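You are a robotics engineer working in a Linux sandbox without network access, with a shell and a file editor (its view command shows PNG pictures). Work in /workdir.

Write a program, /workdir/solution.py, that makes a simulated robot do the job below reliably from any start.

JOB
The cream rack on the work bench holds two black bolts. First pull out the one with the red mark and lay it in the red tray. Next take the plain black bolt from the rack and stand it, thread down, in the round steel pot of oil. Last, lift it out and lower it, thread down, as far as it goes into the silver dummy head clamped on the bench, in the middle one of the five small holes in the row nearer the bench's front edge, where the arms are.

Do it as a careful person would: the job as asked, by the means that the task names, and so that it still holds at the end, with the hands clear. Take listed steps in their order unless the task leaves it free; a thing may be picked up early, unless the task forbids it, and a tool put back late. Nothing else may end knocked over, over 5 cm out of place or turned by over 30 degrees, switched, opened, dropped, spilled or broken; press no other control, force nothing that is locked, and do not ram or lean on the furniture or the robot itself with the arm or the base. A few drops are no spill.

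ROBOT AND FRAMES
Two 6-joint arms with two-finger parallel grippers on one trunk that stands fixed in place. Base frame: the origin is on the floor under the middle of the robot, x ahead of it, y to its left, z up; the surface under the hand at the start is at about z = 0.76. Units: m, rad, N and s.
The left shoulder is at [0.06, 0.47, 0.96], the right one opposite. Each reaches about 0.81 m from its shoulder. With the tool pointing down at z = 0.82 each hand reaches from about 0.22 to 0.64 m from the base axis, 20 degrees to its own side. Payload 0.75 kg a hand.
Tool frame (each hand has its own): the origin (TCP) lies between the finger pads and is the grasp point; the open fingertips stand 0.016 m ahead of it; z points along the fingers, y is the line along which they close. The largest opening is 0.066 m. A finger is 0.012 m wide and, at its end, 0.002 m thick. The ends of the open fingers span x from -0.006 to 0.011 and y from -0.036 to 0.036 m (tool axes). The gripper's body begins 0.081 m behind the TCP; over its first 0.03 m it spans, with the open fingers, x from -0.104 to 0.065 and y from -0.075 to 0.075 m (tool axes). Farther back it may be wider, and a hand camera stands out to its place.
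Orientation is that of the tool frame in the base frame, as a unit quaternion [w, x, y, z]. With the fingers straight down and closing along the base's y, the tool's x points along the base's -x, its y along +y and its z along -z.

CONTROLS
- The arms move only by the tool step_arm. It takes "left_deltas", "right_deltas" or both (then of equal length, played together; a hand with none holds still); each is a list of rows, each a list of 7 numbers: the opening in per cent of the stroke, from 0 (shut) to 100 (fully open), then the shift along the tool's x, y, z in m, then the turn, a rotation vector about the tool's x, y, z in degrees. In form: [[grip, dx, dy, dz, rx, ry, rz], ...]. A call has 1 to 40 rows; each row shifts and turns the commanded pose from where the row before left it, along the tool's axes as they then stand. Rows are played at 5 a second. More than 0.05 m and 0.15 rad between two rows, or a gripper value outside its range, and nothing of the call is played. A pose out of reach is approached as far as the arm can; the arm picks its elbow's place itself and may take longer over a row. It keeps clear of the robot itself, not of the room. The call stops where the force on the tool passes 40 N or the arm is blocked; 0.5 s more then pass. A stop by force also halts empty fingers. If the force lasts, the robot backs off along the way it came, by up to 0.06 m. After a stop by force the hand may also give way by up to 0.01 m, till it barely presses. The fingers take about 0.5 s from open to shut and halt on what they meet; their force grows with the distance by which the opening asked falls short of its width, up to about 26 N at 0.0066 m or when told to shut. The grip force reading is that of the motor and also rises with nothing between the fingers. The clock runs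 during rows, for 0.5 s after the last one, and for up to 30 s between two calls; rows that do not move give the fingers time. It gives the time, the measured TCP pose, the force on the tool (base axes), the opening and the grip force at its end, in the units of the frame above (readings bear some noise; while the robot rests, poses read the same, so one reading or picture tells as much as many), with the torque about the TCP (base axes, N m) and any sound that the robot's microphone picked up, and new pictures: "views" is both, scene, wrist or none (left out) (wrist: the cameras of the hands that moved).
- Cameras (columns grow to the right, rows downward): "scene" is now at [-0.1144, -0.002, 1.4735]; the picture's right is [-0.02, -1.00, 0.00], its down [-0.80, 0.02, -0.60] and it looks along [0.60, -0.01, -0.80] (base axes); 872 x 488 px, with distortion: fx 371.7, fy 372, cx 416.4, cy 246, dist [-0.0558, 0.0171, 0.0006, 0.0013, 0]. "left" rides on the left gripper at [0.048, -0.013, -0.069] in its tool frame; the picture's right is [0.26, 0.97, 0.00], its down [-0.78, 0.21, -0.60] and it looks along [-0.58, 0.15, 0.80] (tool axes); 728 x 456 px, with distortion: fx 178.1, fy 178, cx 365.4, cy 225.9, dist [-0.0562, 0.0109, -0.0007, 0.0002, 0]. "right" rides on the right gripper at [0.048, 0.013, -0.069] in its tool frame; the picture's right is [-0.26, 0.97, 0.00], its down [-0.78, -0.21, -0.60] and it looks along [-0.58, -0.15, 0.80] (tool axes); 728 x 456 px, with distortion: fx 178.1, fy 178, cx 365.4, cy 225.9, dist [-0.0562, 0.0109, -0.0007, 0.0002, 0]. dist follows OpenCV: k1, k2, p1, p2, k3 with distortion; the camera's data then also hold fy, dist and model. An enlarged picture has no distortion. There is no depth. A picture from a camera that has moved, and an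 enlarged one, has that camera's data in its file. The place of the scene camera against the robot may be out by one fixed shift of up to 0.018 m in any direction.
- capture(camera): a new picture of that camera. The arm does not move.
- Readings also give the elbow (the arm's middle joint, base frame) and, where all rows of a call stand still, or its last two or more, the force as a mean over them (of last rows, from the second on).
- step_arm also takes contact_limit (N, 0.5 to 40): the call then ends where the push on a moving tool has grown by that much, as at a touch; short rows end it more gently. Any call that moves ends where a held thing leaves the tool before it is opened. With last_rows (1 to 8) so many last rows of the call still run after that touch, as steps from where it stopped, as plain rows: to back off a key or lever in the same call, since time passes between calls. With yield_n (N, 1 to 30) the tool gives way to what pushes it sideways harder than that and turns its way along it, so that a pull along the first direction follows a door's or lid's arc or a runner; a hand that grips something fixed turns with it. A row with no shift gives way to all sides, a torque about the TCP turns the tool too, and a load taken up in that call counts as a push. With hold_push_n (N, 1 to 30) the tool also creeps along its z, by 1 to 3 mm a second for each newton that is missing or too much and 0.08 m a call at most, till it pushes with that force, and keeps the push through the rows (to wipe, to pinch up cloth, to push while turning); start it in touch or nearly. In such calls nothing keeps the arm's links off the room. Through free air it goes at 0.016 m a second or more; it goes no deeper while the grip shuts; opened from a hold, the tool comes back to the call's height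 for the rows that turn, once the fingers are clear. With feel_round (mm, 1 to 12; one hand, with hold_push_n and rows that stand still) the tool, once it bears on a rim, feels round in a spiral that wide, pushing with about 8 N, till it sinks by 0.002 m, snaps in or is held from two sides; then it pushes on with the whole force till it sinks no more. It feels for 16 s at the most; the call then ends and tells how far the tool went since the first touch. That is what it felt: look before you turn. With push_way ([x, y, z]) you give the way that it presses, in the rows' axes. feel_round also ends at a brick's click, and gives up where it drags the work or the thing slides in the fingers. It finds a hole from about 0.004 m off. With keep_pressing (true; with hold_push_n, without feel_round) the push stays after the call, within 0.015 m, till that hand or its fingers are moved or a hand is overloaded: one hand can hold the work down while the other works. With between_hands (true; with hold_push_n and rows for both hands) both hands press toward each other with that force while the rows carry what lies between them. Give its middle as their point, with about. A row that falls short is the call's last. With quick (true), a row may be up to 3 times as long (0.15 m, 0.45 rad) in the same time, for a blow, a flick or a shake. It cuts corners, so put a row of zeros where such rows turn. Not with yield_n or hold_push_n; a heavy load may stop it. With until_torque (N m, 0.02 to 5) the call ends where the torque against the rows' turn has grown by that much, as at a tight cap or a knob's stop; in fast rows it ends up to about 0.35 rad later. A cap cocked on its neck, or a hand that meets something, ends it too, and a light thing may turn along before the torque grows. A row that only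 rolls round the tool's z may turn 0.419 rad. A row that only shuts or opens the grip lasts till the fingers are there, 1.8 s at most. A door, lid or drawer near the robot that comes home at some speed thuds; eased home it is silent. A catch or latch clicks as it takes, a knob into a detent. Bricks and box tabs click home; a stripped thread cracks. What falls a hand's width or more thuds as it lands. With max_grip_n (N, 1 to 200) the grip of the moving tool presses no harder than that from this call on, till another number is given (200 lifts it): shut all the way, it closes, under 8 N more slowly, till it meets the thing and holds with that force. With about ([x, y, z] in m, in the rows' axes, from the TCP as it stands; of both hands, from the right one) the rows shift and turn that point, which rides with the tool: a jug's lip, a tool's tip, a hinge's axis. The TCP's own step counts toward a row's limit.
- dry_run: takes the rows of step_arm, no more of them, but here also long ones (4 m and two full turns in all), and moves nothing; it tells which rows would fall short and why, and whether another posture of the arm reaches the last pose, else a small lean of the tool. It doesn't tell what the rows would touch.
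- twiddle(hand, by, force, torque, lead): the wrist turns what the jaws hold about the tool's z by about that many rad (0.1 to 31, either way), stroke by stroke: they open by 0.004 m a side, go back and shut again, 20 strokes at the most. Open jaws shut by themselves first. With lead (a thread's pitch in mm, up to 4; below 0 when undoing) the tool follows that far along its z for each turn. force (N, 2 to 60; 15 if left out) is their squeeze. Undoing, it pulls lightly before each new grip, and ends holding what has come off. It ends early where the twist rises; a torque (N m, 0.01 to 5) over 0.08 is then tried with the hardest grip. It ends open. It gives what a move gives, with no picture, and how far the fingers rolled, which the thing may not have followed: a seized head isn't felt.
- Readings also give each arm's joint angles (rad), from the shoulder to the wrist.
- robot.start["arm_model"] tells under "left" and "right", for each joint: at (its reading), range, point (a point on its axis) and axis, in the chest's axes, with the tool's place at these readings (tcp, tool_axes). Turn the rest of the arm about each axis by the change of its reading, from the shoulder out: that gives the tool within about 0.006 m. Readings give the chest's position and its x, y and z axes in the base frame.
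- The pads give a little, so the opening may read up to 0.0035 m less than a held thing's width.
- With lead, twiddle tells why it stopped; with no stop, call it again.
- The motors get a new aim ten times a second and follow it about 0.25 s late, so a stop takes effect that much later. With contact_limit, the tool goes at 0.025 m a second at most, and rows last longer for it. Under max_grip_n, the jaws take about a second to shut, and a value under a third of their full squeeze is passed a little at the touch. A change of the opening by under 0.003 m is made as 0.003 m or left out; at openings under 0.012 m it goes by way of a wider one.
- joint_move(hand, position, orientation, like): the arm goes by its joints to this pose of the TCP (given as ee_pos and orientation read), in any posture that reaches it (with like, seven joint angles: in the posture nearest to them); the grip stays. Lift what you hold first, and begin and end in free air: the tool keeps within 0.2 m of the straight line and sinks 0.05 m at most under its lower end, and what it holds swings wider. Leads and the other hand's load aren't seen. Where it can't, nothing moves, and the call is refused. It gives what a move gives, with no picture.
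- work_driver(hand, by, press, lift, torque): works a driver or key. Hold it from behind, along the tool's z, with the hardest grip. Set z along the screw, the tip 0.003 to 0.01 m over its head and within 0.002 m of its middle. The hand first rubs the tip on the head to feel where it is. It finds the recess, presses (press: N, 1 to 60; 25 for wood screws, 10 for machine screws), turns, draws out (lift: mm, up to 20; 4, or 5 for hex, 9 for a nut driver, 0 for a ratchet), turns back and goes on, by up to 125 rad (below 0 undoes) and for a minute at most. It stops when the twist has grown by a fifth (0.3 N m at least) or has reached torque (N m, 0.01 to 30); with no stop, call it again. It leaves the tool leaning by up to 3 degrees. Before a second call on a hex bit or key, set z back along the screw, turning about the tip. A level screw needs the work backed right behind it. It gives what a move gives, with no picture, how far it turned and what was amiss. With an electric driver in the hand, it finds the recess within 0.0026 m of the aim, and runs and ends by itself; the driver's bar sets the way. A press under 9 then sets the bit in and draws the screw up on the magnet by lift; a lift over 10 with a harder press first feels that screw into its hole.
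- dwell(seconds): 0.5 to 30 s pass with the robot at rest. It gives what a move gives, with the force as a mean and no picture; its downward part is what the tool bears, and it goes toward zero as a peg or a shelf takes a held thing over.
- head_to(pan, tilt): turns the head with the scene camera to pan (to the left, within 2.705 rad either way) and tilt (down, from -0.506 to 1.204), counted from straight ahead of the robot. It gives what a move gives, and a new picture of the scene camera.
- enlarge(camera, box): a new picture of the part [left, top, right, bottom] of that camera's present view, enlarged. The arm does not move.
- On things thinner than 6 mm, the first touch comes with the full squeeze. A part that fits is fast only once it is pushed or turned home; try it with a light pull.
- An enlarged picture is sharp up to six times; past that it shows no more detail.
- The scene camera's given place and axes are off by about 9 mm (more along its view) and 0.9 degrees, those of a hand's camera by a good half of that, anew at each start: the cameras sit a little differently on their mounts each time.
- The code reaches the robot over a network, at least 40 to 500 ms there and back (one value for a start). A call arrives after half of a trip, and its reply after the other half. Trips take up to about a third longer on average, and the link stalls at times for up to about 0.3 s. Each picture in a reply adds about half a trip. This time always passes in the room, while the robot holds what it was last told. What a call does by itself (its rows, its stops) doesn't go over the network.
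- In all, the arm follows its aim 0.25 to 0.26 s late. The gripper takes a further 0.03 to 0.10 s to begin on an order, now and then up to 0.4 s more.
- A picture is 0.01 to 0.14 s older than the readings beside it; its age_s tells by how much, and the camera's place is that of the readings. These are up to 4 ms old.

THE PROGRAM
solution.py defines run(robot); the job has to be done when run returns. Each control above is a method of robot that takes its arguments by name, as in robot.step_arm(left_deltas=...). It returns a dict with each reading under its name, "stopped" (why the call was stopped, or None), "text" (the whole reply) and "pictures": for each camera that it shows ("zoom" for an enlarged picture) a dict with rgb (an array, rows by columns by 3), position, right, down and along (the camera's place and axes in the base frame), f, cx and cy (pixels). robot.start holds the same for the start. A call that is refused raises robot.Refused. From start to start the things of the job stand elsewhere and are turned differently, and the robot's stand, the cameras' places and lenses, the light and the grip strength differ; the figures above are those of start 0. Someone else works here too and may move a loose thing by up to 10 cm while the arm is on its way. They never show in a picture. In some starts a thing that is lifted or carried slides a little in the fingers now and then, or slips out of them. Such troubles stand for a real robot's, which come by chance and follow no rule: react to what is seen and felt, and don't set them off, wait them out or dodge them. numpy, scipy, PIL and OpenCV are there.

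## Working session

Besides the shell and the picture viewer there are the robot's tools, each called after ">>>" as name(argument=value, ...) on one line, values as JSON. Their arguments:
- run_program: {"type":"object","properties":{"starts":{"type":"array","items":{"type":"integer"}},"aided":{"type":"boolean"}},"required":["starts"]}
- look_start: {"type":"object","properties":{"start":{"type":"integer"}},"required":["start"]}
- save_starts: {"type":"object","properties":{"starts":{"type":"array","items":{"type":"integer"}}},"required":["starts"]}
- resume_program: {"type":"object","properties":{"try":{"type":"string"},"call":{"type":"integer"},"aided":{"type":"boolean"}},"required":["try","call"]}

Start 0 reads:
t: 0.0
left_ee_pos: [0.2867, 0.0489, 1.0837]
left_orientation: [-0.003, 0.001, 1.0, 0.006]
left_contact_force: [-0.3, 0.1, -0.4]
left_ft_torque: [-0.08, -0.03, 0.01]
left_width: 0.066
left_gripper_force: 0.1
left_joint angles: [1.077, 0.489, 0.0, 0.789, 0.0, 1.878, 1.075]
left_elbow: [0.1519, 0.2988, 1.1968]
right_ee_pos: [0.3631, -0.3476, 1.0798]
right_orientation: [-0.004, -0.001, 1.0, -0.002]
right_contact_force: [-0.9, 0.0, 0.5]
right_ft_torque: [0.04, 0.04, 0.0]
right_width: 0.066
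right_gripper_force: 0.0
right_joint angles: [0.384, -0.101, 0.0, 1.621, 0.0, 1.63, 0.382]
right_elbow: [0.0871, -0.4589, 1.2638]
chest position: [0.0001, -0.0001, 0.96]
chest axes: [[1.0, 0.0, 0.0], [0.0, 1.0, 0.0], [0.0, 0.0, 1.0]]
head pan, tilt: [-0.021, 0.925]
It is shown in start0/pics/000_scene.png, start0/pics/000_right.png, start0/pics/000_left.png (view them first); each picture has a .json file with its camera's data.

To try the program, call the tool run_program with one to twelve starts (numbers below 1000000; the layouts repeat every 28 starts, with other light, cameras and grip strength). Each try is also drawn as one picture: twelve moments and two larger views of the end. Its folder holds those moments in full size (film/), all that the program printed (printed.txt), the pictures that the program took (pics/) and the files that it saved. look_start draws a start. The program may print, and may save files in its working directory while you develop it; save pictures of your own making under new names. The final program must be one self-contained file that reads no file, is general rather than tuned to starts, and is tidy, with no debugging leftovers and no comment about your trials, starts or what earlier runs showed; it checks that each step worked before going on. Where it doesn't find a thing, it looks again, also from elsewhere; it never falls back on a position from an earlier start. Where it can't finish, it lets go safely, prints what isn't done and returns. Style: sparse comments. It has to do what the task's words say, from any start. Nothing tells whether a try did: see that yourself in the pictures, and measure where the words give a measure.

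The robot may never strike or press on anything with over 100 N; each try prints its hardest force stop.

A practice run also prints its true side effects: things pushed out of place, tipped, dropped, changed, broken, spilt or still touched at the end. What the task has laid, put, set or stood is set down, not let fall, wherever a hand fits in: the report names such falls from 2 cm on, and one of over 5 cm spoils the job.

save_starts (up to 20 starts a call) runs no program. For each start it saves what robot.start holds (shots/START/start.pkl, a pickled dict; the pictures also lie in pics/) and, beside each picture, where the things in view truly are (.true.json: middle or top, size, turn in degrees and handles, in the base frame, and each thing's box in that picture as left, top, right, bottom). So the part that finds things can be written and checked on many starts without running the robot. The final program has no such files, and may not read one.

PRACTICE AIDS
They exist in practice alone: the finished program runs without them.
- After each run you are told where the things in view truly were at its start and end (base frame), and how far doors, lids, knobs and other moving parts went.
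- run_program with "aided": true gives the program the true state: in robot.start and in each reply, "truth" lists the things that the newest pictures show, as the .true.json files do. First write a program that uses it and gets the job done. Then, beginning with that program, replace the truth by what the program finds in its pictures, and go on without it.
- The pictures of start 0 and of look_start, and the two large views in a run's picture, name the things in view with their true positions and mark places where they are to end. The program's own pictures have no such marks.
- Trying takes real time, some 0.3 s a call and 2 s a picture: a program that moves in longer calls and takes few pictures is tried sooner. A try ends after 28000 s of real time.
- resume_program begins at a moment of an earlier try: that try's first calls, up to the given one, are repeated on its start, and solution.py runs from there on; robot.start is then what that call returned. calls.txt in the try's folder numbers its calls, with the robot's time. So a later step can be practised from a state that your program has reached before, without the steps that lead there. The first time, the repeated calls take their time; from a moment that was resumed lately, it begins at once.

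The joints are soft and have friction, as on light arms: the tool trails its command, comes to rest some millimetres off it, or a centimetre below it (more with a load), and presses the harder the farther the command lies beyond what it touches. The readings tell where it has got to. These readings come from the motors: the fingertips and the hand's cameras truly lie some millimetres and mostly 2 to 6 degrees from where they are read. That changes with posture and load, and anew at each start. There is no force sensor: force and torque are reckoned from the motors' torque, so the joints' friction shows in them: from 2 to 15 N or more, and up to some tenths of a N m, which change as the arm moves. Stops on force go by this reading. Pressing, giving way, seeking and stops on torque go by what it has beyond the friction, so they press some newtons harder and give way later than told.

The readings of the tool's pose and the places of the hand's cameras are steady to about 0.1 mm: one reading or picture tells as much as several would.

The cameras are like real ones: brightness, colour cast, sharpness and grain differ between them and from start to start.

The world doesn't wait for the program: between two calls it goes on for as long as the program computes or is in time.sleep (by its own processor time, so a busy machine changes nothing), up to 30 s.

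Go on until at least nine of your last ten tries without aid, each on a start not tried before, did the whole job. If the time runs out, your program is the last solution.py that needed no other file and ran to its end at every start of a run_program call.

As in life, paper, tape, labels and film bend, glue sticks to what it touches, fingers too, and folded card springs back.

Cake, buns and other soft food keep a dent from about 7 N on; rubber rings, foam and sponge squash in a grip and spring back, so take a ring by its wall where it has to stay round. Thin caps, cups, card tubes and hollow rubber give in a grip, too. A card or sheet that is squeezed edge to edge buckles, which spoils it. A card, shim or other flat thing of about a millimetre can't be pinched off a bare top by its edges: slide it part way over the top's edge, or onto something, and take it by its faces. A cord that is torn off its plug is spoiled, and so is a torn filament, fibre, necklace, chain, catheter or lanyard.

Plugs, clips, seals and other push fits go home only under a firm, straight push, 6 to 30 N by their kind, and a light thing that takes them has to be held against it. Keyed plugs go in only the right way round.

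```bash
cd /workdir; ls -laR . | head -50; cat start0/pics/*.json; nproc; python3 -c "import cv2, numpy, scipy; print(cv2.__version__, numpy.__version__, scipy.__version__)"
```

```text
.:
total 16
drwxr-xr-x  4 agent agent 4096 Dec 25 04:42 .
drwxr-xr-x 22 root  root  4096 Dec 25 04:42 ..
drwxr-xr-x  2 agent agent 4096 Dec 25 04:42 pics
drwxr-xr-x  3 agent agent 4096 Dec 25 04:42 start0

./pics:
total 8
drwxr-xr-x 2 agent agent 4096 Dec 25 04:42 .
drwxr-xr-x 4 agent agent 4096 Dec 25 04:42 ..

./start0:
total 12
drwxr-xr-x 3 agent agent 4096 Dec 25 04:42 .
drwxr-xr-x 4 agent agent 4096 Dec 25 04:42 ..
drwxr-xr-x 2 agent agent 4096 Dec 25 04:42 pics

./start0/pics:
total 1672
drwxr-xr-x 2 agent agent   4096 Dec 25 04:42 .
drwxr-xr-x 3 agent agent   4096 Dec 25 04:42 ..
-rw-r--r-- 1 agent agent    274 Jan  1  1970 000_left.json
-rw-r--r-- 1 agent agent 499590 Jan  1  1970 000_left.png
-rw-r--r-- 1 agent agent    280 Jan  1  1970 000_right.json
-rw-r--r-- 1 agent agent 497829 Jan  1  1970 000_right.png
-rw-r--r-- 1 agent agent    275 Jan  1  1970 000_scene.json
-rw-r--r-- 1 agent agent 689507 Jan  1  1970 000_scene.png
{"position": [0.2402, 0.036, 1.1526], "right": [-0.2545, 0.967, 0.0128], "down": [0.7796, 0.1974, 0.5944], "along": [0.5722, 0.1613, -0.804], "f": 178.1, "cx": 365.4, "cy": 225.9, "fy": 178.0, "dist": [-0.0562, 0.0109, -0.0007, 0.0002, 0], "model": "radial", "age_s": 0.092}{"position": [0.3161, -0.3345, 1.1502], "right": [0.2554, 0.9668, -0.0056], "down": [0.7805, -0.2028, 0.5913], "along": [0.5706, -0.1553, -0.8064], "f": 178.1, "cx": 365.4, "cy": 225.9, "fy": 178.0, "dist": [-0.0562, 0.0109, -0.0007, 0.0002, 0], "model": "radial", "age_s": 0.109}{"position": [-0.1144, -0.002, 1.4735], "right": [-0.0213, -0.9998, 0.0], "down": [-0.799, 0.017, -0.6011], "along":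 [0.601, -0.0128, -0.7991], "f": 371.7, "cx": 416.4, "cy": 246.0, "fy": 372.0, "dist": [-0.0558, 0.0171, 0.0006, 0.0013, 0], "model": "radial", "age_s": 0.088}2
4.12.0 2.3.5 1.16.1
```

View /workdir/start0/pics/000_scene.png

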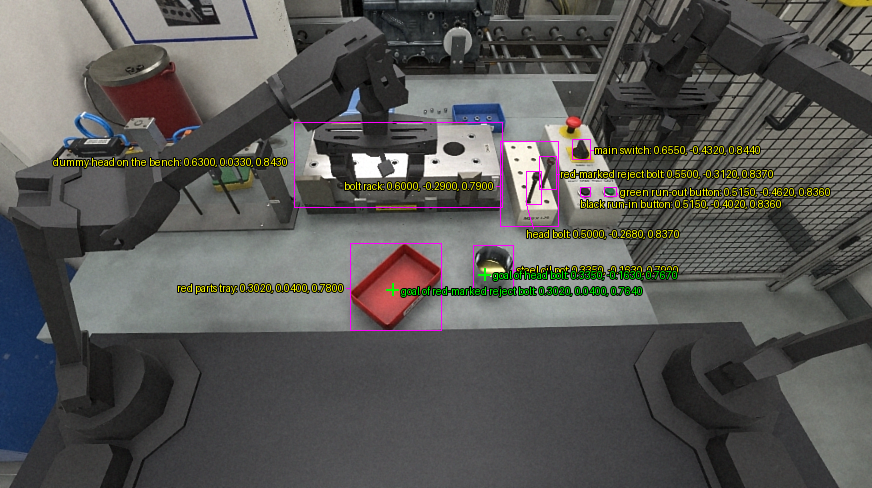

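View /workdir/start0/pics/000_right.png

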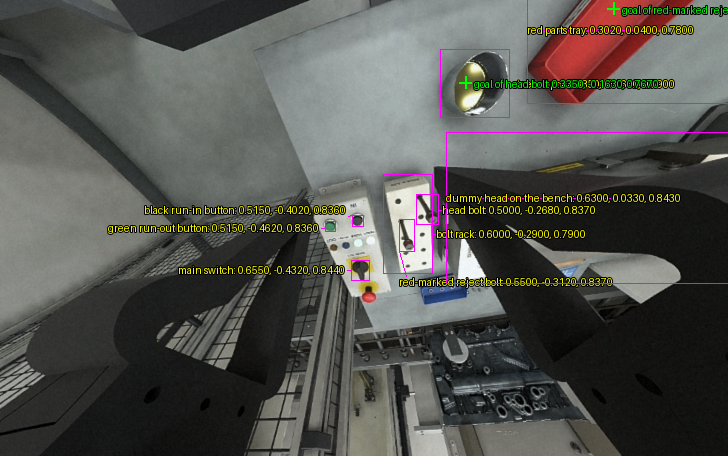

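View /workdir/start0/pics/000_left.png

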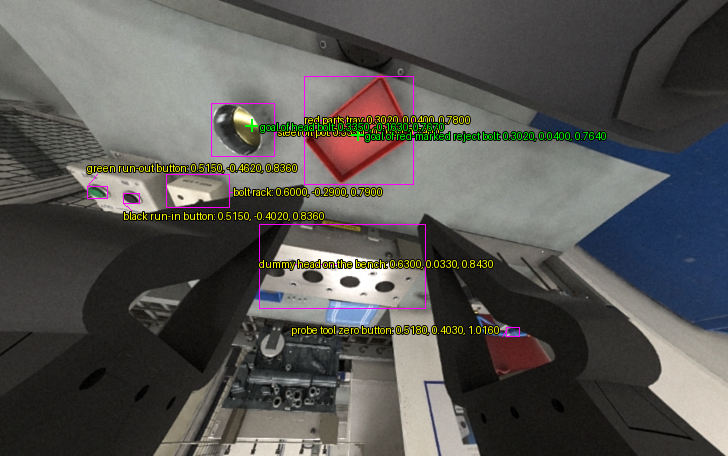

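>>> save_starts(starts=[0,1,2,3,4,5,6,7,8,9,10,11,12,13])

```text
shots/0: start.pkl, pics/000_scene.true.json, pics/000_right.true.json, pics/000_left.true.json
shots/1: start.pkl, pics/000_scene.true.json, pics/000_right.true.json, pics/000_left.true.json
shots/2: start.pkl, pics/000_scene.true.json, pics/000_right.true.json, pics/000_left.true.json
shots/3: start.pkl, pics/000_scene.true.json, pics/000_right.true.json, pics/000_left.true.json
shots/4: start.pkl, pics/000_scene.true.json, pics/000_right.true.json, pics/000_left.true.json
shots/5: start.pkl, pics/000_scene.true.json, pics/000_right.true.json, pics/000_left.true.json
shots/6: start.pkl, pics/000_scene.true.json, pics/000_right.true.json, pics/000_left.true.json
shots/7: start.pkl, pics/000_scene.true.json, pics/000_right.true.json, pics/000_left.true.json
shots/8: start.pkl, pics/000_scene.true.json, pics/000_right.true.json, pics/000_left.true.json
shots/9: start.pkl, pics/000_scene.true.json, pics/000_right.true.json, pics/000_left.true.json
shots/10: start.pkl, pics/000_scene.true.json, pics/000_right.true.json, pics/000_left.true.json
shots/11: start.pkl, pics/000_scene.true.json, pics/000_right.true.json, pics/000_left.true.json
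shots/12: start.pkl, pics/000_scene.true.json, pics/000_right.true.json, pics/000_left.true.json
shots/13: start.pkl, pics/000_scene.true.json, pics/000_right.true.json, pics/000_left.true.json
```

```bash
cd /workdir; ls -R shots/0; cat shots/0/pics/000_scene.true.json; echo; python3 -c "
import pickle
s=pickle.load(open('shots/0/start.pkl','rb'))
for k,v in s.items():
    if k=='pictures':
        for c,p in v.items(): print(c,{a:(b if a!='rgb' else b.shape) for a,b in p.items()})
    else: print(k,repr(v))
"
```

```text
shots/0:
pics
start.pkl

shots/0/pics:
000_left.json
000_left.png
000_left.true.json
000_right.json
000_right.png
000_right.true.json
000_scene.json
000_scene.png
000_scene.true.json
{"time_s": 0.0, "things": [{"name": "red-marked reject bolt", "centre": [0.55, -0.312, 0.837], "size": [0.019, 0.019, 0.142], "yaw": 48.0, "tilt": 0, "foot_top_z": [0.766, 0.908], "box": [539, 156, 556, 189]}, {"name": "reject tray", "top": [0.302, 0.04, 0.764], "size": [0.164, 0.104], "yaw": -42.0}, {"name": "head bolt", "centre": [0.5, -0.268, 0.837], "size": [0.019, 0.019, 0.142], "yaw": -90.0, "tilt": 0, "foot_top_z": [0.766, 0.908], "box": [526, 171, 541, 204]}, {"name": "steel oil pot", "centre": [0.335, -0.163, 0.79], "size": [0.08, 0.078, 0.06], "yaw": -160.0, "tilt": 0, "foot_top_z": [0.76, 0.82], "box": [473, 245, 513, 290]}, {"name": "black run-in button", "centre": [0.515, -0.402, 0.836], "handles": [[0.515, -0.402, 0.841]], "moves": "slides", "axis": [0.0, 0.0, -1.0], "now": -0.0, "shut_open": [0.0, 0.004], "box": [580, 187, 590, 196]}, {"name": "green run-out button", "centre": [0.515, -0.462, 0.836], "handles": [[0.515, -0.462, 0.841]], "moves": "slides", "axis": [0.0, 0.0, -1.0], "now": -0.0, "shut_open": [0.0, 0.004], "box": [604, 187, 616, 196]}, {"name":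 "red parts tray", "centre": [0.302, 0.04, 0.78], "size": [0.17, 0.11, 0.04], "yaw": -42.0, "tilt": 0, "foot_top_z": [0.76, 0.8], "box": [350, 243, 441, 330]}, {"name": "bolt rack", "centre": [0.6, -0.29, 0.79], "size": [0.088, 0.25, 0.06], "yaw": -90.0, "tilt": 0, "foot_top_z": [0.76, 0.82], "box": [500, 141, 558, 226]}, {"name": "main switch", "centre": [0.655, -0.432, 0.844], "handles": [[0.655, -0.432, 0.851]], "moves": "turns", "axis": [0.0, 0.0, -1.0], "pivot": [0.655, -0.432, 0.833], "now": 90.0, "shut_open": [0.0, 90.0], "box": [572, 139, 590, 159]}, {"name": "dummy head on the bench", "centre": [0.63, 0.033, 0.843], "size": [0.468, 0.236, 0.088], "yaw": -90.0, "tilt": 0, "foot_top_z": [0.799, 0.887], "box": [294, 122, 502, 207]}, {"name": "probe tool zero button", "centre": [0.518, 0.403, 1.016], "handles": [[0.518, 0.403, 1.021]], "moves": "slides", "axis": [0.0, 0.0, -1.0], "now": -0.0, "shut_open": [0.0, 0.004]}]}
stopped None
text 't: 0.0\nleft_ee_pos: [0.2867, 0.0489, 1.0837]\nleft_orientation: [-0.003, 0.001, 1.0, 0.006]\nleft_contact_force: [-0.3, 0.1, -0.4]\nleft_ft_torque: [-0.08, -0.03, 0.01]\nleft_width: 0.066\nleft_gripper_force: 0.1\nleft_joint angles: [1.077, 0.489, 0.0, 0.789, 0.0, 1.878, 1.075]\nleft_elbow: [0.1519, 0.2988, 1.1968]\nright_ee_pos: [0.3631, -0.3476, 1.0798]\nright_orientation: [-0.004, -0.001, 1.0, -0.002]\nright_contact_force: [-0.9, 0.0, 0.5]\nright_ft_torque: [0.04, 0.04, 0.0]\nright_width: 0.066\nright_gripper_force: 0.0\nright_joint angles: [0.384, -0.101, 0.0, 1.621, 0.0, 1.63, 0.382]\nright_elbow: [0.0871, -0.4589, 1.2638]\nchest position: [0.0001, -0.0001, 0.96]\nchest axes: [[1.0, 0.0, 0.0], [0.0, 1.0, 0.0], [0.0, 0.0, 1.0]]\nhead pan, tilt: [-0.021, 0.925]'
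t 0.0
left_ee_pos [0.2867, 0.0489, 1.0837]
left_orientation [-0.003, 0.001, 1.0, 0.006]
left_contact_force [-0.3, 0.1, -0.4]
left_ft_torque [-0.08, -0.03, 0.01]
left_width 0.066
left_gripper_force 0.1
left_joint angles [1.077, 0.489, 0.0, 0.789, 0.0, 1.878, 1.075]
left_elbow [0.1519, 0.2988, 1.1968]
right_ee_pos [0.3631, -0.3476, 1.0798]
right_orientation [-0.004, -0.001, 1.0, -0.002]
right_contact_force [-0.9, 0.0, 0.5]
right_ft_torque [0.04, 0.04, 0.0]
right_width 0.066
right_gripper_force 0.0
right_joint angles [0.384, -0.101, 0.0, 1.621, 0.0, 1.63, 0.382]
right_elbow [0.0871, -0.4589, 1.2638]
chest position [0.0001, -0.0001, 0.96]
chest axes [[1.0, 0.0, 0.0], [0.0, 1.0, 0.0], [0.0, 0.0, 1.0]]
head pan, tilt [-0.021, 0.925]
scene {'position': array([-0.1144, -0.002 ,  1.4735]), 'right': array([-0.0213, -0.9998,  0.    ]), 'down': array([-0.799 ,  0.017 , -0.6011]), 'along': array([ 0.601 , -0.0128, -0.7991]), 'f': 371.7, 'cx': 416.4, 'cy': 246.0, 'fy': 372.0, 'dist': array([-0.0558,  0.0171,  0.0006,  0.0013,  0.    ]), 'model': 'radial', 'age_s': 0.088, 'rgb': (488, 872, 3)}
right {'position': array([ 0.3161, -0.3345,  1.1502]), 'right': array([ 0.2554,  0.9668, -0.0056]), 'down': array([ 0.7805, -0.2028,  0.5913]), 'along': array([ 0.5706, -0.1553, -0.8064]), 'f': 178.1, 'cx': 365.4, 'cy': 225.9, 'fy': 178.0, 'dist': array([-0.0562,  0.0109, -0.0007,  0.0002,  0.    ]), 'model': 'radial', 'age_s': 0.109, 'rgb': (456, 728, 3)}
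left {'position': array([0.2402, 0.036 , 1.1526]), 'right': array([-0.2545,  0.967 ,  0.0128]), 'down': array([0.7796, 0.1974, 0.5944]), 'along': array([ 0.5722,  0.1613, -0.804 ]), 'f': 178.1, 'cx': 365.4, 'cy': 225.9, 'fy': 178.0, 'dist': array([-0.0562,  0.0109, -0.0007,  0.0002,  0.    ]), 'model': 'radial', 'age_s': 0.092, 'rgb': (456, 728, 3)}
arm_model {'left': {'at': [1.07757, 0.48939, 0.00017, 0.78819, -0.00052, 1.8771, 1.07565], 'range': [[-3.05433, 3.05433], [-1.81514, 1.22173], [0.0, 0.0], [0.03491, 3.10669], [-3.05433, 3.05433], [-1.8326, 2.19911], [-3.05433, 3.05433]], 'point': [[0.06, 0.47, -0.048], [0.06, 0.47, 0.0], [0.06, 0.47, 0.0], [0.1516, 0.2995, 0.2368], [0.2423, 0.1308, 0.2946], [0.2876, 0.0465, 0.3235], [0.287, 0.0477, 0.2188]], 'axis': [[0.0, 0.0, -1.0], [0.8808, 0.4734, 0.0], [0.0, 0.0, 0.0], [0.8808, 0.4734, 0.0], [-0.4532, 0.8432, -0.289], [0.8808, 0.4735, 0.0004], [0.0059, -0.0118, 0.9999]], 'slides': [False, False, False, False, False, False, False], 'tcp': [0.2865, 0.0489, 0.1238], 'tool_axes': [[-1.0, 0.001, 0.0051], [0.0011, 0.9999, 0.0118], [-0.0051, 0.0118, -0.9999]]}, 'right': {'at': [0.38397, -0.10105, 0.0, 1.62089, 0.0, 1.63049, 0.38205], 'range': [[-3.05433, 3.05433], [-1.81514, 1.22173], [0.0, 0.0], [0.03491, 3.10669], [-3.05433, 3.05433], [-1.8326, 2.19911], [-3.05433, 3.05433]], 'point': [[0.06, -0.47, -0.0481], [0.06, -0.47, 0.0], [0.06, -0.47, 0.0], [0.0869, -0.4591, 0.3045], [0.2721, -0.3843, 0.3147], [0.3647, -0.3469, 0.3198], [0.3638, -0.3472, 0.215]], 'axis': [[0.0, 0.0, 1.0], [-0.3746, 0.9272, 0.0], [0.0, 0.0, 0.0], [-0.3746, 0.9272, 0.0], [0.926, 0.3742, 0.051], [-0.3746, 0.9272, -0.0001], [-0.008, -0.0033, -1.0]], 'slides': [False, False, False, False, False, False, False], 'tcp': [0.3631, -0.3476, 0.12], 'tool_axes': [[-1.0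, -0.0012, 0.0072], [-0.0012, 1.0, -0.0033], [-0.0072, -0.0033, -1.0]]}}
```

>>> save_starts(starts=[14,15,16,17,18,19,20,21,22,23,24,25,26,27])

```text
shots/14: start.pkl, pics/000_scene.true.json, pics/000_right.true.json, pics/000_left.true.json
shots/15: start.pkl, pics/000_scene.true.json, pics/000_right.true.json, pics/000_left.true.json
shots/16: start.pkl, pics/000_scene.true.json, pics/000_right.true.json, pics/000_left.true.json
shots/17: start.pkl, pics/000_scene.true.json, pics/000_right.true.json, pics/000_left.true.json
shots/18: start.pkl, pics/000_scene.true.json, pics/000_right.true.json, pics/000_left.true.json
shots/19: start.pkl, pics/000_scene.true.json, pics/000_right.true.json, pics/000_left.true.json
shots/20: start.pkl, pics/000_scene.true.json, pics/000_right.true.json, pics/000_left.true.json
shots/21: start.pkl, pics/000_scene.true.json, pics/000_right.true.json, pics/000_left.true.json
shots/22: start.pkl, pics/000_scene.true.json, pics/000_right.true.json, pics/000_left.true.json
shots/23: start.pkl, pics/000_scene.true.json, pics/000_right.true.json, pics/000_left.true.json
shots/24: start.pkl, pics/000_scene.true.json, pics/000_right.true.json, pics/000_left.true.json
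shots/25: start.pkl, pics/000_scene.true.json, pics/000_right.true.json, pics/000_left.true.json
shots/26: start.pkl, pics/000_scene.true.json, pics/000_right.true.json, pics/000_left.true.json
shots/27: start.pkl, pics/000_scene.true.json, pics/000_right.true.json, pics/000_left.true.json
```

```bash
cd /workdir; python3 -c "
import pickle,json
for i in range(28):
    s=pickle.load(open(f'shots/{i}/start.pkl','rb'))
    T={}
    for c in ['scene','left','right']:
        for t in json.load(open(f'shots/{i}/pics/000_{c}.true.json'))['things']: T[t['name']]=t
    def f(n):
        if n not in T: return 'NA'
        t=T[n]; return '(%.3f %.3f %.3f|%d)'%(*t['centre'],t['yaw'])
    print(i,'red',f('red-marked reject bolt'),'blk',f('head bolt'),'pot',f('steel oil pot'),'tray',f('red parts tray'),'rack',f('bolt rack'),'head',f('dummy head on the bench'))
print()
for i in range(28):
    s=pickle.load(open(f'shots/{i}/start.pkl','rb'))
    print(i,s['left_ee_pos'],s['right_ee_pos'],s['chest position'],s['head pan, tilt'],s['pictures']['scene']['position'],s['pictures']['scene']['f'],s['pictures']['right']['f'],s['pictures']['right']['rgb'].shape)
import collections
names=collections.Counter()
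for i in range(28):
    T={}
    for c in ['scene','left','right']:
        for t in json.load(open(f'shots/{i}/pics/000_{c}.true.json'))['things']: T[t['name']]=t
    for n,t in T.items(): names[(n,tuple(t.get('size',[])))]+=1
for k,v in names.items(): print(k,v)
"
```

```text
0 red (0.550 -0.312 0.837|48) blk (0.500 -0.268 0.837|-90) pot (0.335 -0.163 0.790|-160) tray (0.302 0.040 0.780|-42) rack (0.600 -0.290 0.790|-90) head (0.630 0.033 0.843|-90)
1 red (0.550 -0.312 0.837|48) blk (0.500 -0.268 0.837|-90) pot (0.358 -0.262 0.790|61) tray (0.374 -0.024 0.780|118) rack NA head (0.630 0.033 0.843|-90)
2 red (0.550 -0.262 0.837|48) blk (0.500 -0.218 0.837|-90) pot (0.343 -0.192 0.790|7) tray (0.375 0.022 0.780|158) rack (0.600 -0.240 0.790|-90) head (0.630 0.083 0.843|-90)
3 red (0.550 -0.262 0.837|48) blk (0.500 -0.218 0.837|-90) pot (0.292 -0.131 0.790|41) tray (0.369 0.197 0.780|-67) rack NA head (0.630 0.083 0.843|-90)
4 red (0.550 -0.312 0.837|48) blk (0.500 -0.268 0.837|-90) pot (0.442 -0.117 0.790|-99) tray (0.292 0.092 0.780|18) rack (0.600 -0.290 0.790|-90) head (0.630 0.033 0.843|-90)
5 red (0.550 -0.312 0.837|48) blk (0.500 -0.268 0.837|-90) pot (0.404 -0.001 0.790|-30) tray (0.343 0.229 0.780|120) rack NA head (0.630 0.033 0.843|-90)
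6 red (0.550 -0.212 0.837|48) blk (0.500 -0.168 0.837|-90) pot (0.418 0.036 0.790|-20) tray (0.369 0.305 0.780|176) rack NA head (0.630 0.133 0.843|-90)
7 red (0.550 -0.262 0.837|48) blk (0.500 -0.218 0.837|-90) pot (0.400 0.049 0.790|-140) tray (0.369 0.231 0.780|152) rack NA head (0.630 0.083 0.843|-90)
8 red (0.550 -0.312 0.837|48) blk (0.500 -0.268 0.837|-90) pot (0.301 -0.235 0.790|-142) tray (0.292 0.096 0.780|-51) rack NA head (0.630 0.033 0.843|-90)
9 red (0.550 -0.312 0.837|48) blk (0.500 -0.268 0.837|-90) pot (0.363 -0.210 0.790|71) tray (0.388 0.132 0.780|-47) rack (0.600 -0.290 0.790|-90) head (0.630 0.033 0.843|-90)
10 red (0.550 -0.312 0.837|48) blk (0.500 -0.268 0.837|-90) pot (0.420 -0.184 0.790|8) tray (0.327 0.067 0.780|-105) rack (0.600 -0.290 0.790|-90) head (0.630 0.033 0.843|-90)
11 red (0.550 -0.262 0.837|48) blk (0.500 -0.218 0.837|-90) pot (0.364 -0.100 0.790|158) tray (0.354 0.090 0.780|-68) rack (0.600 -0.240 0.790|-90) head (0.630 0.083 0.843|-90)
12 red (0.550 -0.312 0.837|48) blk (0.500 -0.268 0.837|-90) pot (0.306 -0.257 0.790|-143) tray (0.377 0.215 0.780|-133) rack (0.600 -0.290 0.790|-90) head (0.630 0.033 0.843|-90)
13 red (0.550 -0.212 0.837|48) blk (0.500 -0.168 0.837|-90) pot (0.298 -0.004 0.790|-22) tray (0.286 0.186 0.780|115) rack NA head (0.630 0.133 0.843|-90)
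14 red (0.550 -0.312 0.837|48) blk (0.500 -0.268 0.837|-90) pot (0.407 -0.051 0.790|-77) tray (0.379 0.115 0.780|67) rack (0.600 -0.290 0.790|-90) head (0.630 0.033 0.843|-90)
15 red (0.550 -0.312 0.837|48) blk (0.500 -0.268 0.837|-90) pot (0.305 -0.255 0.790|57) tray (0.321 0.224 0.780|0) rack (0.600 -0.290 0.790|-90) head (0.630 0.033 0.843|-90)
16 red (0.600 -0.262 0.837|48) blk (0.550 -0.218 0.837|-90) pot (0.353 -0.111 0.790|-21) tray (0.323 0.113 0.780|-62) rack (0.650 -0.240 0.790|-90) head NA
17 red (0.550 -0.312 0.837|48) blk (0.500 -0.268 0.837|-90) pot (0.307 -0.096 0.790|-141) tray (0.310 0.197 0.780|-16) rack (0.600 -0.290 0.790|-90) head (0.630 0.033 0.843|-90)
18 red (0.550 -0.262 0.837|48) blk (0.500 -0.218 0.837|-90) pot (0.353 -0.182 0.790|-35) tray (0.367 0.067 0.780|-71) rack (0.600 -0.240 0.790|-90) head (0.630 0.083 0.843|-90)
19 red (0.550 -0.312 0.837|48) blk (0.500 -0.268 0.837|-90) pot (0.297 -0.182 0.790|-23) tray (0.415 0.120 0.780|106) rack (0.600 -0.290 0.790|-90) head (0.630 0.033 0.843|-90)
20 red (0.550 -0.262 0.837|48) blk (0.500 -0.218 0.837|-90) pot (0.377 -0.156 0.790|-46) tray (0.305 0.054 0.780|-65) rack NA head (0.630 0.083 0.843|-90)
21 red (0.550 -0.312 0.837|48) blk (0.500 -0.268 0.837|-90) pot (0.325 -0.186 0.790|145) tray (0.388 0.104 0.780|-110) rack (0.600 -0.290 0.790|-90) head (0.630 0.033 0.843|-90)
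22 red (0.550 -0.312 0.837|48) blk (0.500 -0.268 0.837|-90) pot (0.394 -0.263 0.790|-162) tray (0.330 0.201 0.780|156) rack (0.600 -0.290 0.790|-90) head (0.630 0.033 0.843|-90)
23 red (0.550 -0.212 0.837|48) blk (0.500 -0.168 0.837|-90) pot (0.390 -0.123 0.790|22) tray (0.304 0.179 0.780|108) rack (0.600 -0.190 0.790|-90) head (0.630 0.133 0.843|-90)
24 red (0.550 -0.312 0.837|48) blk (0.500 -0.268 0.837|-90) pot (0.283 -0.151 0.790|-1) tray (0.369 0.063 0.780|59) rack (0.600 -0.290 0.790|-90) head (0.630 0.033 0.843|-90)
25 red (0.550 -0.312 0.837|48) blk (0.500 -0.268 0.837|-90) pot (0.402 -0.108 0.790|-11) tray (0.338 0.206 0.780|107) rack (0.600 -0.290 0.790|-90) head (0.630 0.033 0.843|-90)
26 red (0.550 -0.312 0.837|48) blk (0.500 -0.268 0.837|-90) pot (0.435 -0.115 0.790|169) tray (0.363 0.060 0.780|66) rack (0.600 -0.290 0.790|-90) head (0.630 0.033 0.843|-90)
27 red (0.550 -0.212 0.837|48) blk (0.500 -0.168 0.837|-90) pot (0.291 -0.056 0.790|-56) tray (0.390 0.096 0.780|-2) rack (0.600 -0.190 0.790|-90) head (0.630 0.133 0.843|-90)

0 [0.2867, 0.0489, 1.0837] [0.3631, -0.3476, 1.0798] [0.0001, -0.0001, 0.96] [-0.021, 0.925] [-0.1144 -0.002   1.4735] 371.7 178.1 (456, 728, 3)
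1 [0.354, 0.0189, 1.0266] [0.3001, -0.2915, 1.1536] [0.0, 0.0001, 0.96] [-0.401, 0.826] [-0.1147 -0.0391  1.4832] 338.3 178.1 (456, 728, 3)
2 [0.3417, 0.0938, 1.0279] [0.3378, -0.2463, 1.0633] [-0.0, -0.0, 0.9599] [-0.431, 0.915] [-0.1221 -0.039   1.4745] 417.5 178.1 (456, 728, 3)
3 [0.2773, 0.0853, 1.066] [0.2879, -0.7497, 1.0935] [-0.0001, -0.0, 0.96] [-0.178, 1.033] [-0.1249 -0.0148  1.4641] 380.0 178.1 (456, 728, 3)
4 [0.3526, 0.0363, 1.0273] [0.3545, -0.222, 1.0296] [0.0, -0.0, 0.96] [0.236, 0.871] [-0.1128  0.0227  1.4787] 387.1 178.1 (456, 728, 3)
5 [0.3463, 0.0736, 1.0274] [0.3011, -0.1872, 1.1125] [-0.0001, -0.0, 0.9598] [-0.19, 0.859] [-0.1109 -0.0184  1.4799] 433.7 178.1 (456, 728, 3)
6 [0.2623, 0.1234, 1.0955] [0.3376, -0.7062, 1.0578] [0.0001, 0.0, 0.9601] [0.204, 0.922] [-0.116   0.0189  1.474 ] 415.5 178.1 (456, 728, 3)
7 [0.3249, 0.142, 1.0293] [0.3149, -0.7282, 1.017] [0.0001, -0.0, 0.96] [-0.138, 0.948] [-0.1171 -0.0125  1.4715] 439.1 178.1 (456, 728, 3)
8 [0.2898, 0.0071, 1.0274] [0.3108, -0.28, 1.1489] [-0.0002, 0.0001, 0.96] [0.003, 0.895] [-1.1200e-01  3.0000e-04  1.4764e+00] 357.9 178.1 (456, 728, 3)
9 [0.3469, 0.072, 1.0272] [0.3982, -0.3526, 1.0558] [-0.0001, -0.0001, 0.9598] [-0.387, 1.059] [-0.1322 -0.0305  1.4618] 322.6 178.1 (456, 728, 3)
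10 [0.2827, 0.0663, 1.0615] [0.3456, -0.307, 1.0685] [0.0001, 0.0, 0.96] [-0.508, 0.96] [-0.1286 -0.0437  1.4704] 341.8 178.1 (456, 728, 3)
11 [0.2752, 0.0925, 1.0675] [0.3684, -0.1969, 1.0289] [-0.0001, 0.0001, 0.9601] [-0.204, 0.768] [-0.1049 -0.0211  1.4892] 350.2 178.1 (456, 728, 3)
12 [0.2831, 0.0653, 1.0764] [0.3083, -0.2825, 1.1083] [0.0, -0.0001, 0.9601] [0.089, 0.812] [-0.1062  0.0089  1.4846] 437.6 178.1 (456, 728, 3)
13 [0.3174, 0.1566, 1.0705] [0.3215, -0.7249, 1.0704] [-0.0, -0.0002, 0.96] [0.145, 0.848] [-0.1094  0.0143  1.481 ] 341.4 178.1 (456, 728, 3)
14 [0.3493, 0.0597, 1.0276] [0.3951, -0.2417, 1.029] [0.0002, -0.0, 0.9601] [-0.07, 0.773] [-0.1034 -0.0071  1.4885] 375.7 178.1 (456, 728, 3)
15 [0.3537, 0.0262, 1.0266] [0.3731, -0.2711, 1.0852] [0.0001, -0.0002, 0.9599] [-0.41, 0.932] [-0.1225 -0.0368  1.473 ] 357.7 178.1 (456, 728, 3)
16 [0.2812, 0.0722, 1.0792] [0.3693, -0.1967, 1.0299] [0.0, -0.0001, 0.9601] [0.086, 0.93] [-0.1151  0.0079  1.473 ] 359.3 178.1 (456, 728, 3)
17 [0.2854, 0.052, 1.0857] [0.3403, -0.2437, 1.0866] [0.0001, -0.0, 0.96] [0.01, 0.855] [-1.0890e-01  1.1000e-03  1.4802e+00] 327.0 178.1 (456, 728, 3)
18 [0.3447, 0.0835, 1.028] [0.3366, -0.2487, 1.0721] [-0.0001, 0.0, 0.9598] [-0.253, 0.827] [-0.1101 -0.025   1.483 ] 353.3 178.1 (456, 728, 3)
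19 [0.3448, 0.0833, 1.0287] [0.3163, -0.2746, 1.1154] [-0.0001, -0.0, 0.9598] [0.206, 0.888] [-0.1135  0.0195  1.477 ] 372.4 178.1 (456, 728, 3)
20 [0.2782, 0.0822, 1.0785] [0.2697, -0.7669, 1.0164] [0.0, -0.0001, 0.96] [0.255, 0.815] [-0.1092  0.0255  1.4844] 385.6 178.1 (456, 728, 3)
21 [0.3532, 0.0265, 1.0273] [0.3924, -0.2796, 1.0295] [0.0001, -0.0001, 0.9599] [0.223, 0.745] [-0.1039  0.0235  1.4915] 363.7 178.1 (456, 728, 3)
22 [0.3504, 0.0546, 1.0276] [0.3451, -0.3177, 1.0714] [-0.0002, 0.0, 0.9601] [0.211, 0.871] [-0.1122  0.0203  1.4787] 402.3 178.1 (456, 728, 3)
23 [0.3412, 0.0945, 1.0285] [0.3152, -0.1617, 1.0728] [0.0001, -0.0001, 0.96] [-0.267, 0.93] [-0.1181 -0.0243  1.473 ] 423.4 178.1 (456, 728, 3)
24 [0.2845, 0.0577, 1.0622] [0.3277, -0.2599, 1.1192] [0.0001, 0.0001, 0.9597] [0.07, 0.84] [-0.1079  0.007   1.4819] 407.0 178.1 (456, 728, 3)
25 [0.3461, 0.0749, 1.0274] [0.3527, -0.2257, 1.0296] [-0.0001, 0.0001, 0.9601] [0.202, 0.977] [-0.1205  0.0177  1.4688] 407.1 178.1 (456, 728, 3)
26 [0.3481, 0.0646, 1.0279] [0.3555, -0.2206, 1.0687] [0.0, -0.0001, 0.9599] [-0.229, 0.888] [-0.1139 -0.0217  1.4771] 390.3 178.1 (456, 728, 3)
27 [0.2785, 0.0813, 1.0957] [0.321, -0.15, 1.0587] [-0.0001, 0.0002, 0.96] [0.318, 0.813] [-0.1109  0.0317  1.4845] 363.5 178.1 (456, 728, 3)
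('red-marked reject bolt', (0.019, 0.019, 0.142)) 28
('reject tray', (0.164, 0.104)) 28
('head bolt', (0.019, 0.019, 0.142)) 28
('steel oil pot', (0.08, 0.078, 0.06)) 28
('black run-in button', ()) 23
('green run-out button', ()) 25
('red parts tray', (0.17, 0.11, 0.04)) 28
('bolt rack', (0.088, 0.25, 0.06)) 20
('main switch', ()) 17
('dummy head on the bench', (0.468, 0.236, 0.088)) 27
('probe tool zero button', ()) 15
('right seat foot', ()) 13
('fifth probe', ()) 4
('probe tool slide switch', ()) 9
('fourth probe', ()) 6
('red emergency stop button', ()) 3
```

```bash
cd /workdir; mkdir -p tmp; python3 -c "
import pickle,numpy as np,cv2
ims=[]
for i in range(12):
    s=pickle.load(open(f'shots/{i}/start.pkl','rb'))
    im=s['pictures']['scene']['rgb'][20:380,130:750,::-1].copy()
    cv2.putText(im,str(i),(5,25),0,0.9,(0,255,255),2)
    ims.append(im)
cv2.imwrite('tmp/m.png',np.vstack([np.hstack(ims[r*3:r*3+3]) for r in range(4)]))
"
```

```text
(no output)
```

View /workdir/tmp/m.png

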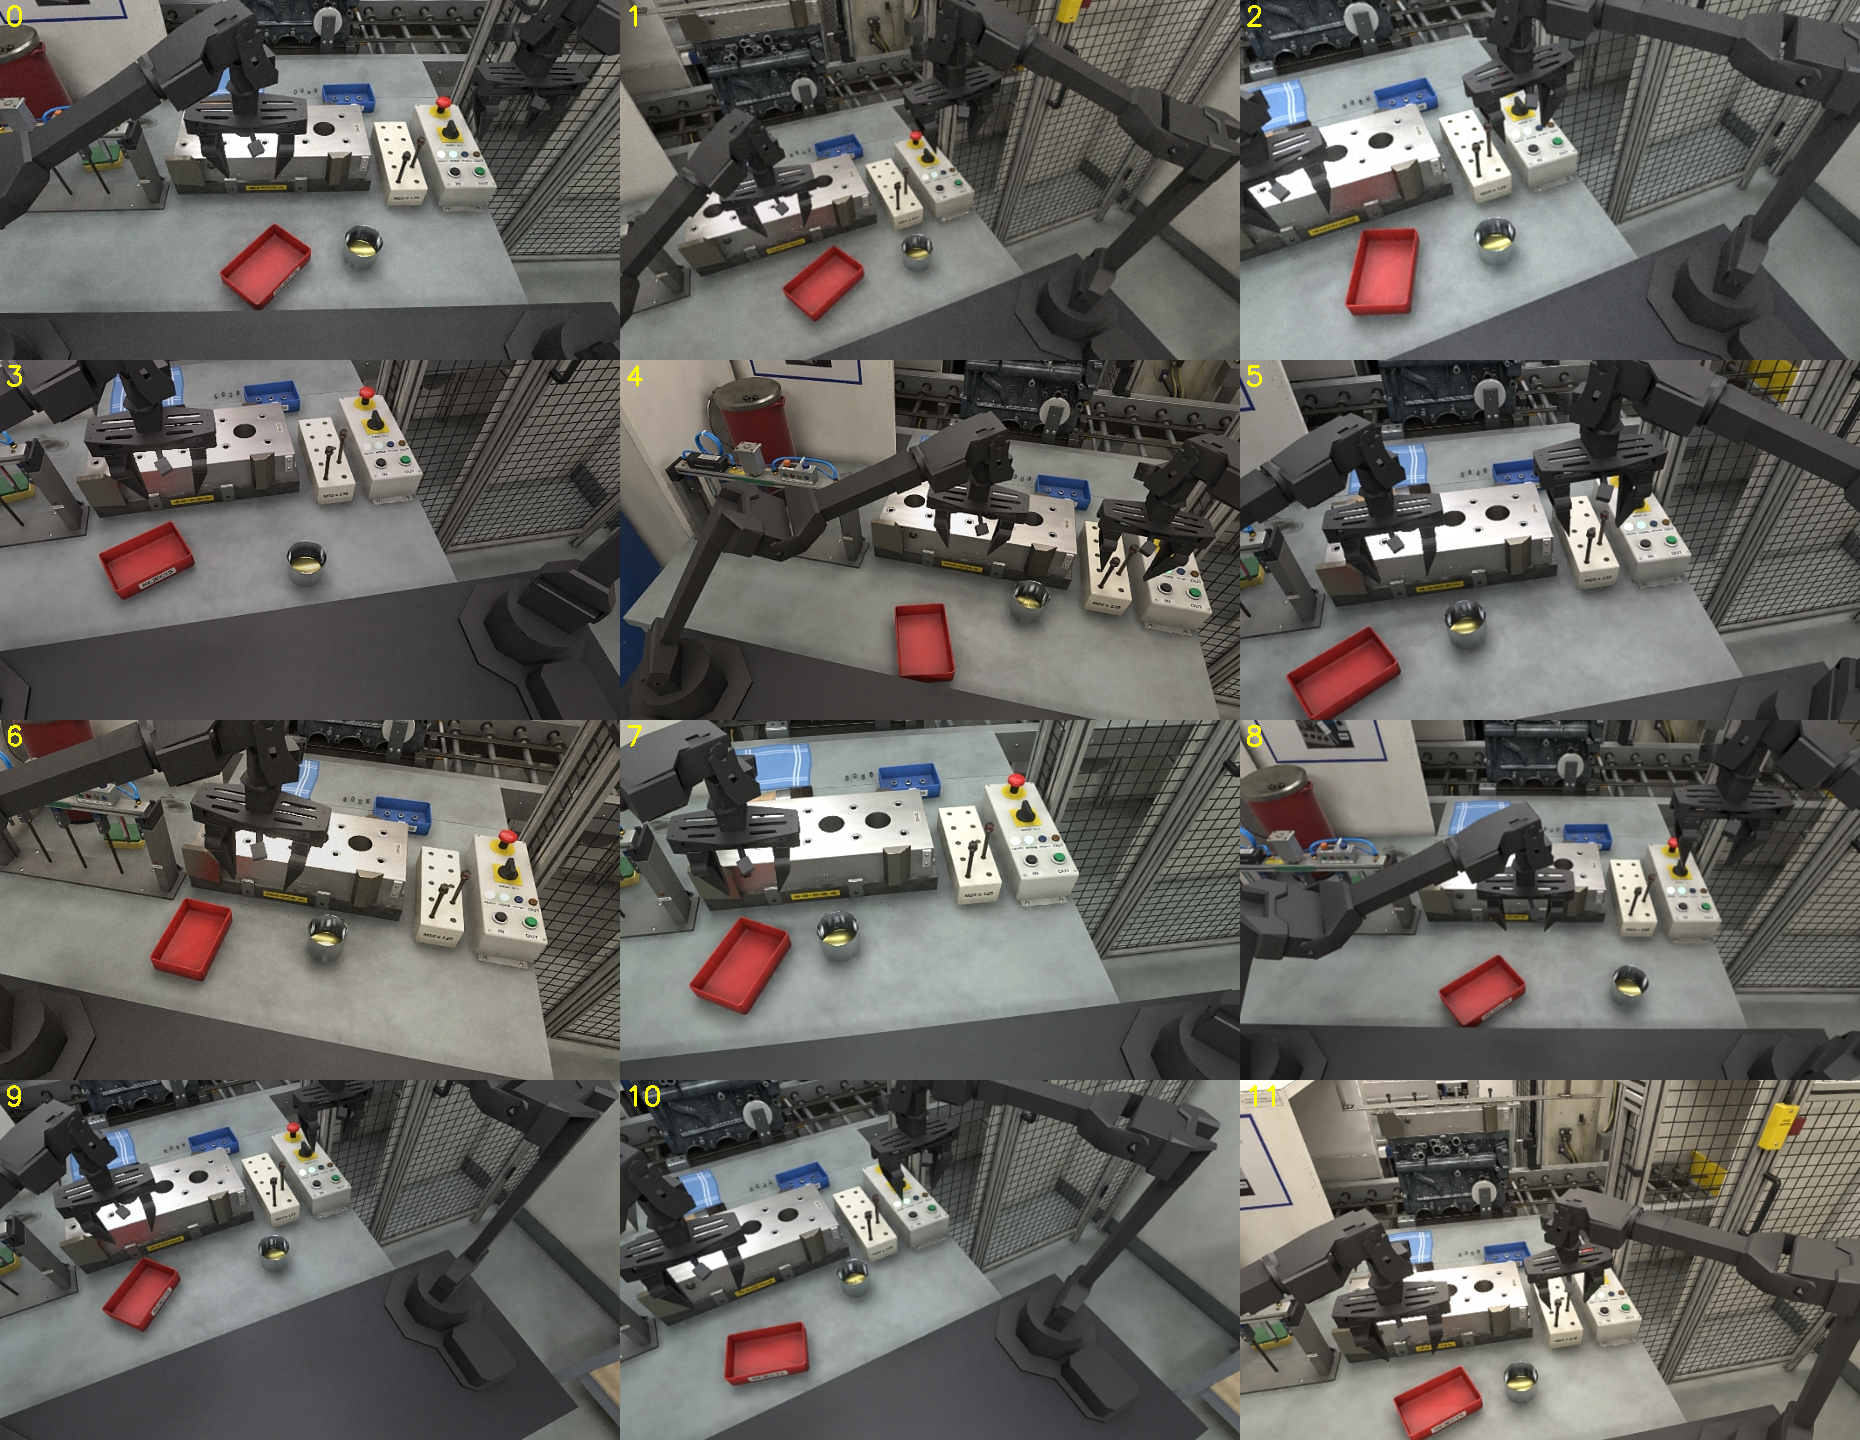

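```bash
cd /workdir; cat > solution.py <<'EOF'
import numpy as np, os, pickle
from scipy.spatial.transform import Rotation as Rot

def pose(r, h):
    q = r[h+'_orientation']
    return np.array(r[h+'_ee_pos']), Rot.from_quat([q[1], q[2], q[3], q[0]]).as_matrix()

def rows_to(p0, R0, p1, R1, grip=100, step=0.04, turn=0.12):
    rv = Rot.from_matrix(R0.T @ R1).as_rotvec()
    n = int(max(1, np.ceil(np.linalg.norm(p1-p0)/step), np.ceil(np.linalg.norm(rv)/turn)))
    rows = []; R = R0
    for i in range(n):
        d = R.T @ (p1-p0)/n
        rows.append([grip, *map(float, d), *map(float, np.degrees(rv/n))])
        R = R @ Rot.from_rotvec(rv/n).as_matrix()
    return rows

def run(robot):
    print(os.getcwd(), os.listdir('.'), os.path.exists('/workdir/shots'))
    r = robot.start
    p, R = pose(r, 'left')
    r = robot.step_arm(left_deltas=rows_to(p, R, np.array([0.3, 0.33, 1.15]), R), views='none')
    print(r['text'])
    for i in range(3):
        r = robot.step_arm(left_deltas=[[100,0,0,0,0,0,0]], views='none')
        print(r['t'], r['left_ee_pos'], r['left_orientation'])
    r = robot.head_to(pan=0.0, tilt=0.85)
    print(r['text'])
    pic = r['pictures']['scene']
    def proj(P):
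        d = np.array(P)-pic['position']
        z = d@pic['along']
        return pic['cx']+pic['f']*(d@pic['right'])/z, pic['cy']+pic['f']*(d@pic['down'])/z
    out = []
    for P, w in [((0.6,0.033,0.887),110), ((0.58,0.033,0.887),40), ((0.53,-0.29,0.86),40), ((0.335,-0.163,0.79),40), ((0.302,0.04,0.78),60)]:
        u, v = proj(P)
        z = robot.enlarge(camera='scene', box=[int(u-w), int(v-w*0.7), int(u+w), int(v+w*0.7)])
        print(z['text'], {k:(v if k!='rgb' else v.shape) for k,v in z['pictures']['zoom'].items()})
        out.append(z)
    pickle.dump(out, open('out.pkl','wb'))
    print(robot.dry_run(right_deltas=[[100,-0.3,0.4,0,0,0,0]])['text'])
EOF
```

```text
(no output)
```

>>> run_program(starts=[0], aided=true)

```text
start 0: the program ran to its end; ended at 8 s after 11 calls; force stops 0; side effects: none; picture: runs/003_start0/film.png
truly, at the start (base frame, m): red-marked reject bolt middle [0.55, -0.312, 0.837], turned 48.0 degrees; reject tray top [0.302, 0.04, 0.764], turned -42.0 degrees; head bolt middle [0.5, -0.268, 0.837], turned -90.0 degrees; steel oil pot middle [0.335, -0.163, 0.79], turned -160.0 degrees; black run-in button middle [0.515, -0.402, 0.836], slid to -0.0 (shut 0.0, open 0.004); green run-out button middle [0.515, -0.462, 0.836], slid to -0.0 (shut 0.0, open 0.004); red parts tray middle [0.302, 0.04, 0.78], turned -42.0 degrees; bolt rack middle [0.6, -0.29, 0.79], turned -90.0 degrees; main switch middle [0.655, -0.432, 0.844], turned to 90.0 degrees (shut 0.0, open 90.0); dummy head on the bench middle [0.63, 0.033, 0.843], turned -90.0 degrees; probe tool zero button middle [0.518, 0.403, 1.016], slid to -0.0 (shut 0.0, open 0.004)
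truly, at the end (base frame, m): red-marked reject bolt middle [0.55, -0.312, 0.837], turned 48.0 degrees; reject tray top [0.302, 0.04, 0.764], turned -42.0 degrees; head bolt middle [0.5, -0.268, 0.837], turned -90.0 degrees; steel oil pot middle [0.335, -0.163, 0.79], turned -160.0 degrees; probe tool zero button middle [0.518, 0.403, 1.016], slid to -0.0 (shut 0.0, open 0.004); black run-in button middle [0.515, -0.402, 0.836], slid to -0.0 (shut 0.0, open 0.004); green run-out button middle [0.515, -0.462, 0.836], slid to -0.0 (shut 0.0, open 0.004); right seat foot middle [0.52, 0.391, 0.89], slid to -0.0 (shut 0.0, open 0.003); multi-probe tool middle [0.531, 0.535, 0.973], turned -90.0 degrees; bolt rack middle [0.6, -0.29, 0.79], turned -90.0 degrees; main switch middle [0.655, -0.432, 0.844], turned to 90.0 degrees (shut 0.0, open 90.0); fourth probe middle [0.52, 0.439, 0.845], slid to -0.0 (shut 0.0, open 0.014); third probe middle [0.52, 0.535, 0.845], slid to -0.0 (shut 0.0, open 0.014)
truly, parts that move: black run-in button slides from 0 (shut) to 4 (open) mm: -0 at the start, -0 to -0 on the way, -0 at the end; green run-out button slides from 0 (shut) to 4 (open) mm: -0 at the start, -0 to -0 on the way, -0 at the end; main switch turns from 0 (shut) to 90 (open) degrees: 90 at the start, 90 to 90 on the way, 90 at the end; probe tool zero button slides from 0 (shut) to 4 (open) mm: -0 at the start, -0 to -0 on the way, -0 at the end; probe tool slide switch slides from 0 (shut) to 12 (open) mm: 0 at the start, 0 to 0 on the way, 0 at the end; right seat foot slides from 0 (shut) to 3 (open) mm: -0 at the start, -0 to -0 on the way, -0 at the end; fourth probe slides from 0 (shut) to 14 (open) mm: -0 at the start, -0 to -0 on the way, -0 at the end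; third probe slides from 0 (shut) to 14 (open) mm: -0 at the start, -0 to -0 on the way, -0 at the end
3036, 0.3282, 1.1475]
left_orientation: [-0.008, 0.0, 1.0, 0.003]
left_contact_force: [8.5, -5.9, 5.1]
left_ft_torque: [-0.08, -0.36, 0.07]
left_width: 0.066
left_gripper_force: 0.1
left_joint angles: [0.525, -0.208, 0.0, 1.504, 0.002, 1.862, 0.525]
left_elbow: [0.057, 0.4722, 1.266]
right_ee_pos: [0.3633, -0.3476, 1.0795]
right_orientation: [-0.004, -0.001, 1.0, -0.002]
right_contact_force: [1.4, 1.3, 1.5]
right_ft_torque: [-0.13, 0.24, -0.01]
right_width: 0.066
right_gripper_force: 0.1
right_joint angles: [0.384, -0.101, 0.0, 1.621, 0.0, 1.628, 0.382]
right_elbow: [0.0871, -0.4589, 1.2638]
chest position: [0.0001, -0.0001, 0.96]
chest axes: [[1.0, 0.0, 0.0], [0.0, 1.0, 0.0], [0.0, 0.0, 1.0]]
head pan, tilt: [0.0, 0.852]
3.13 times; it has an f, cx and cy of its own {'position': array([-0.1086,  0.    ,  1.4806]), 'right': array([ 5.e-04, -1.e+00,  0.e+00]), 'down': array([-7.525e-01, -4.000e-04, -6.586e-01]), 'along': array([ 6.586e-01,  3.000e-04, -7.525e-01]), 'f': 1161.7, 'cx': 479.3, 'cy': 427.6, 'age_s': 0.108, 'rgb': (487, 872, 3)}
8.66 times; it has an f, cx and cy of its own {'position': array([-0.1086,  0.    ,  1.4806]), 'right': array([ 5.e-04, -1.e+00,  0.e+00]), 'down': array([-7.525e-01, -4.000e-04, -6.586e-01]), 'along': array([ 6.586e-01,  3.000e-04, -7.525e-01]), 'f': 3218.5, 'cx': 561.7, 'cy': 703.8, 'age_s': 0.113, 'rgb': (487, 872, 3)}
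8.61 times; it has an f, cx and cy of its own {'position': array([-0.1086,  0.    ,  1.4806]), 'right': array([ 5.e-04, -1.e+00,  0.e+00]), 'down': array([-7.525e-01, -4.000e-04, -6.586e-01]), 'along': array([ 6.586e-01,  3.000e-04, -7.525e-01]), 'f': 3198.6, 'cx': -609.3, 'cy': 512.8, 'age_s': 0.109, 'rgb': (487, 872, 3)}
8.62 times; it has an f, cx and cy of its own {'position': array([-0.1086,  0.    ,  1.4806]), 'right': array([ 5.e-04, -1.e+00,  0.e+00]), 'down': array([-7.525e-01, -4.000e-04, -6.586e-01]), 'along': array([ 6.586e-01,  3.000e-04, -7.525e-01]), 'f': 3203.6, 'cx': -209.9, 'cy': -232.4, 'age_s': 0.104, 'rgb': (487, 872, 3)}
5.75 times; it has an f, cx and cy of its own {'position': array([-0.1086,  0.    ,  1.4806]), 'right': array([ 5.e-04, -1.e+00,  0.e+00]), 'down': array([-7.525e-01, -4.000e-04, -6.586e-01]), 'along': array([ 6.586e-01,  3.000e-04, -7.525e-01]), 'f': 2137.9, 'cx': 549.0, 'cy': -161.2, 'age_s': 0.11, 'rgb': (487, 872, 3)}
right hand would fall short: row 1 (row 1: the arm is stretched; short by 0.297 m and 0.0 rad; no clear posture reaches the last pose from here)
```

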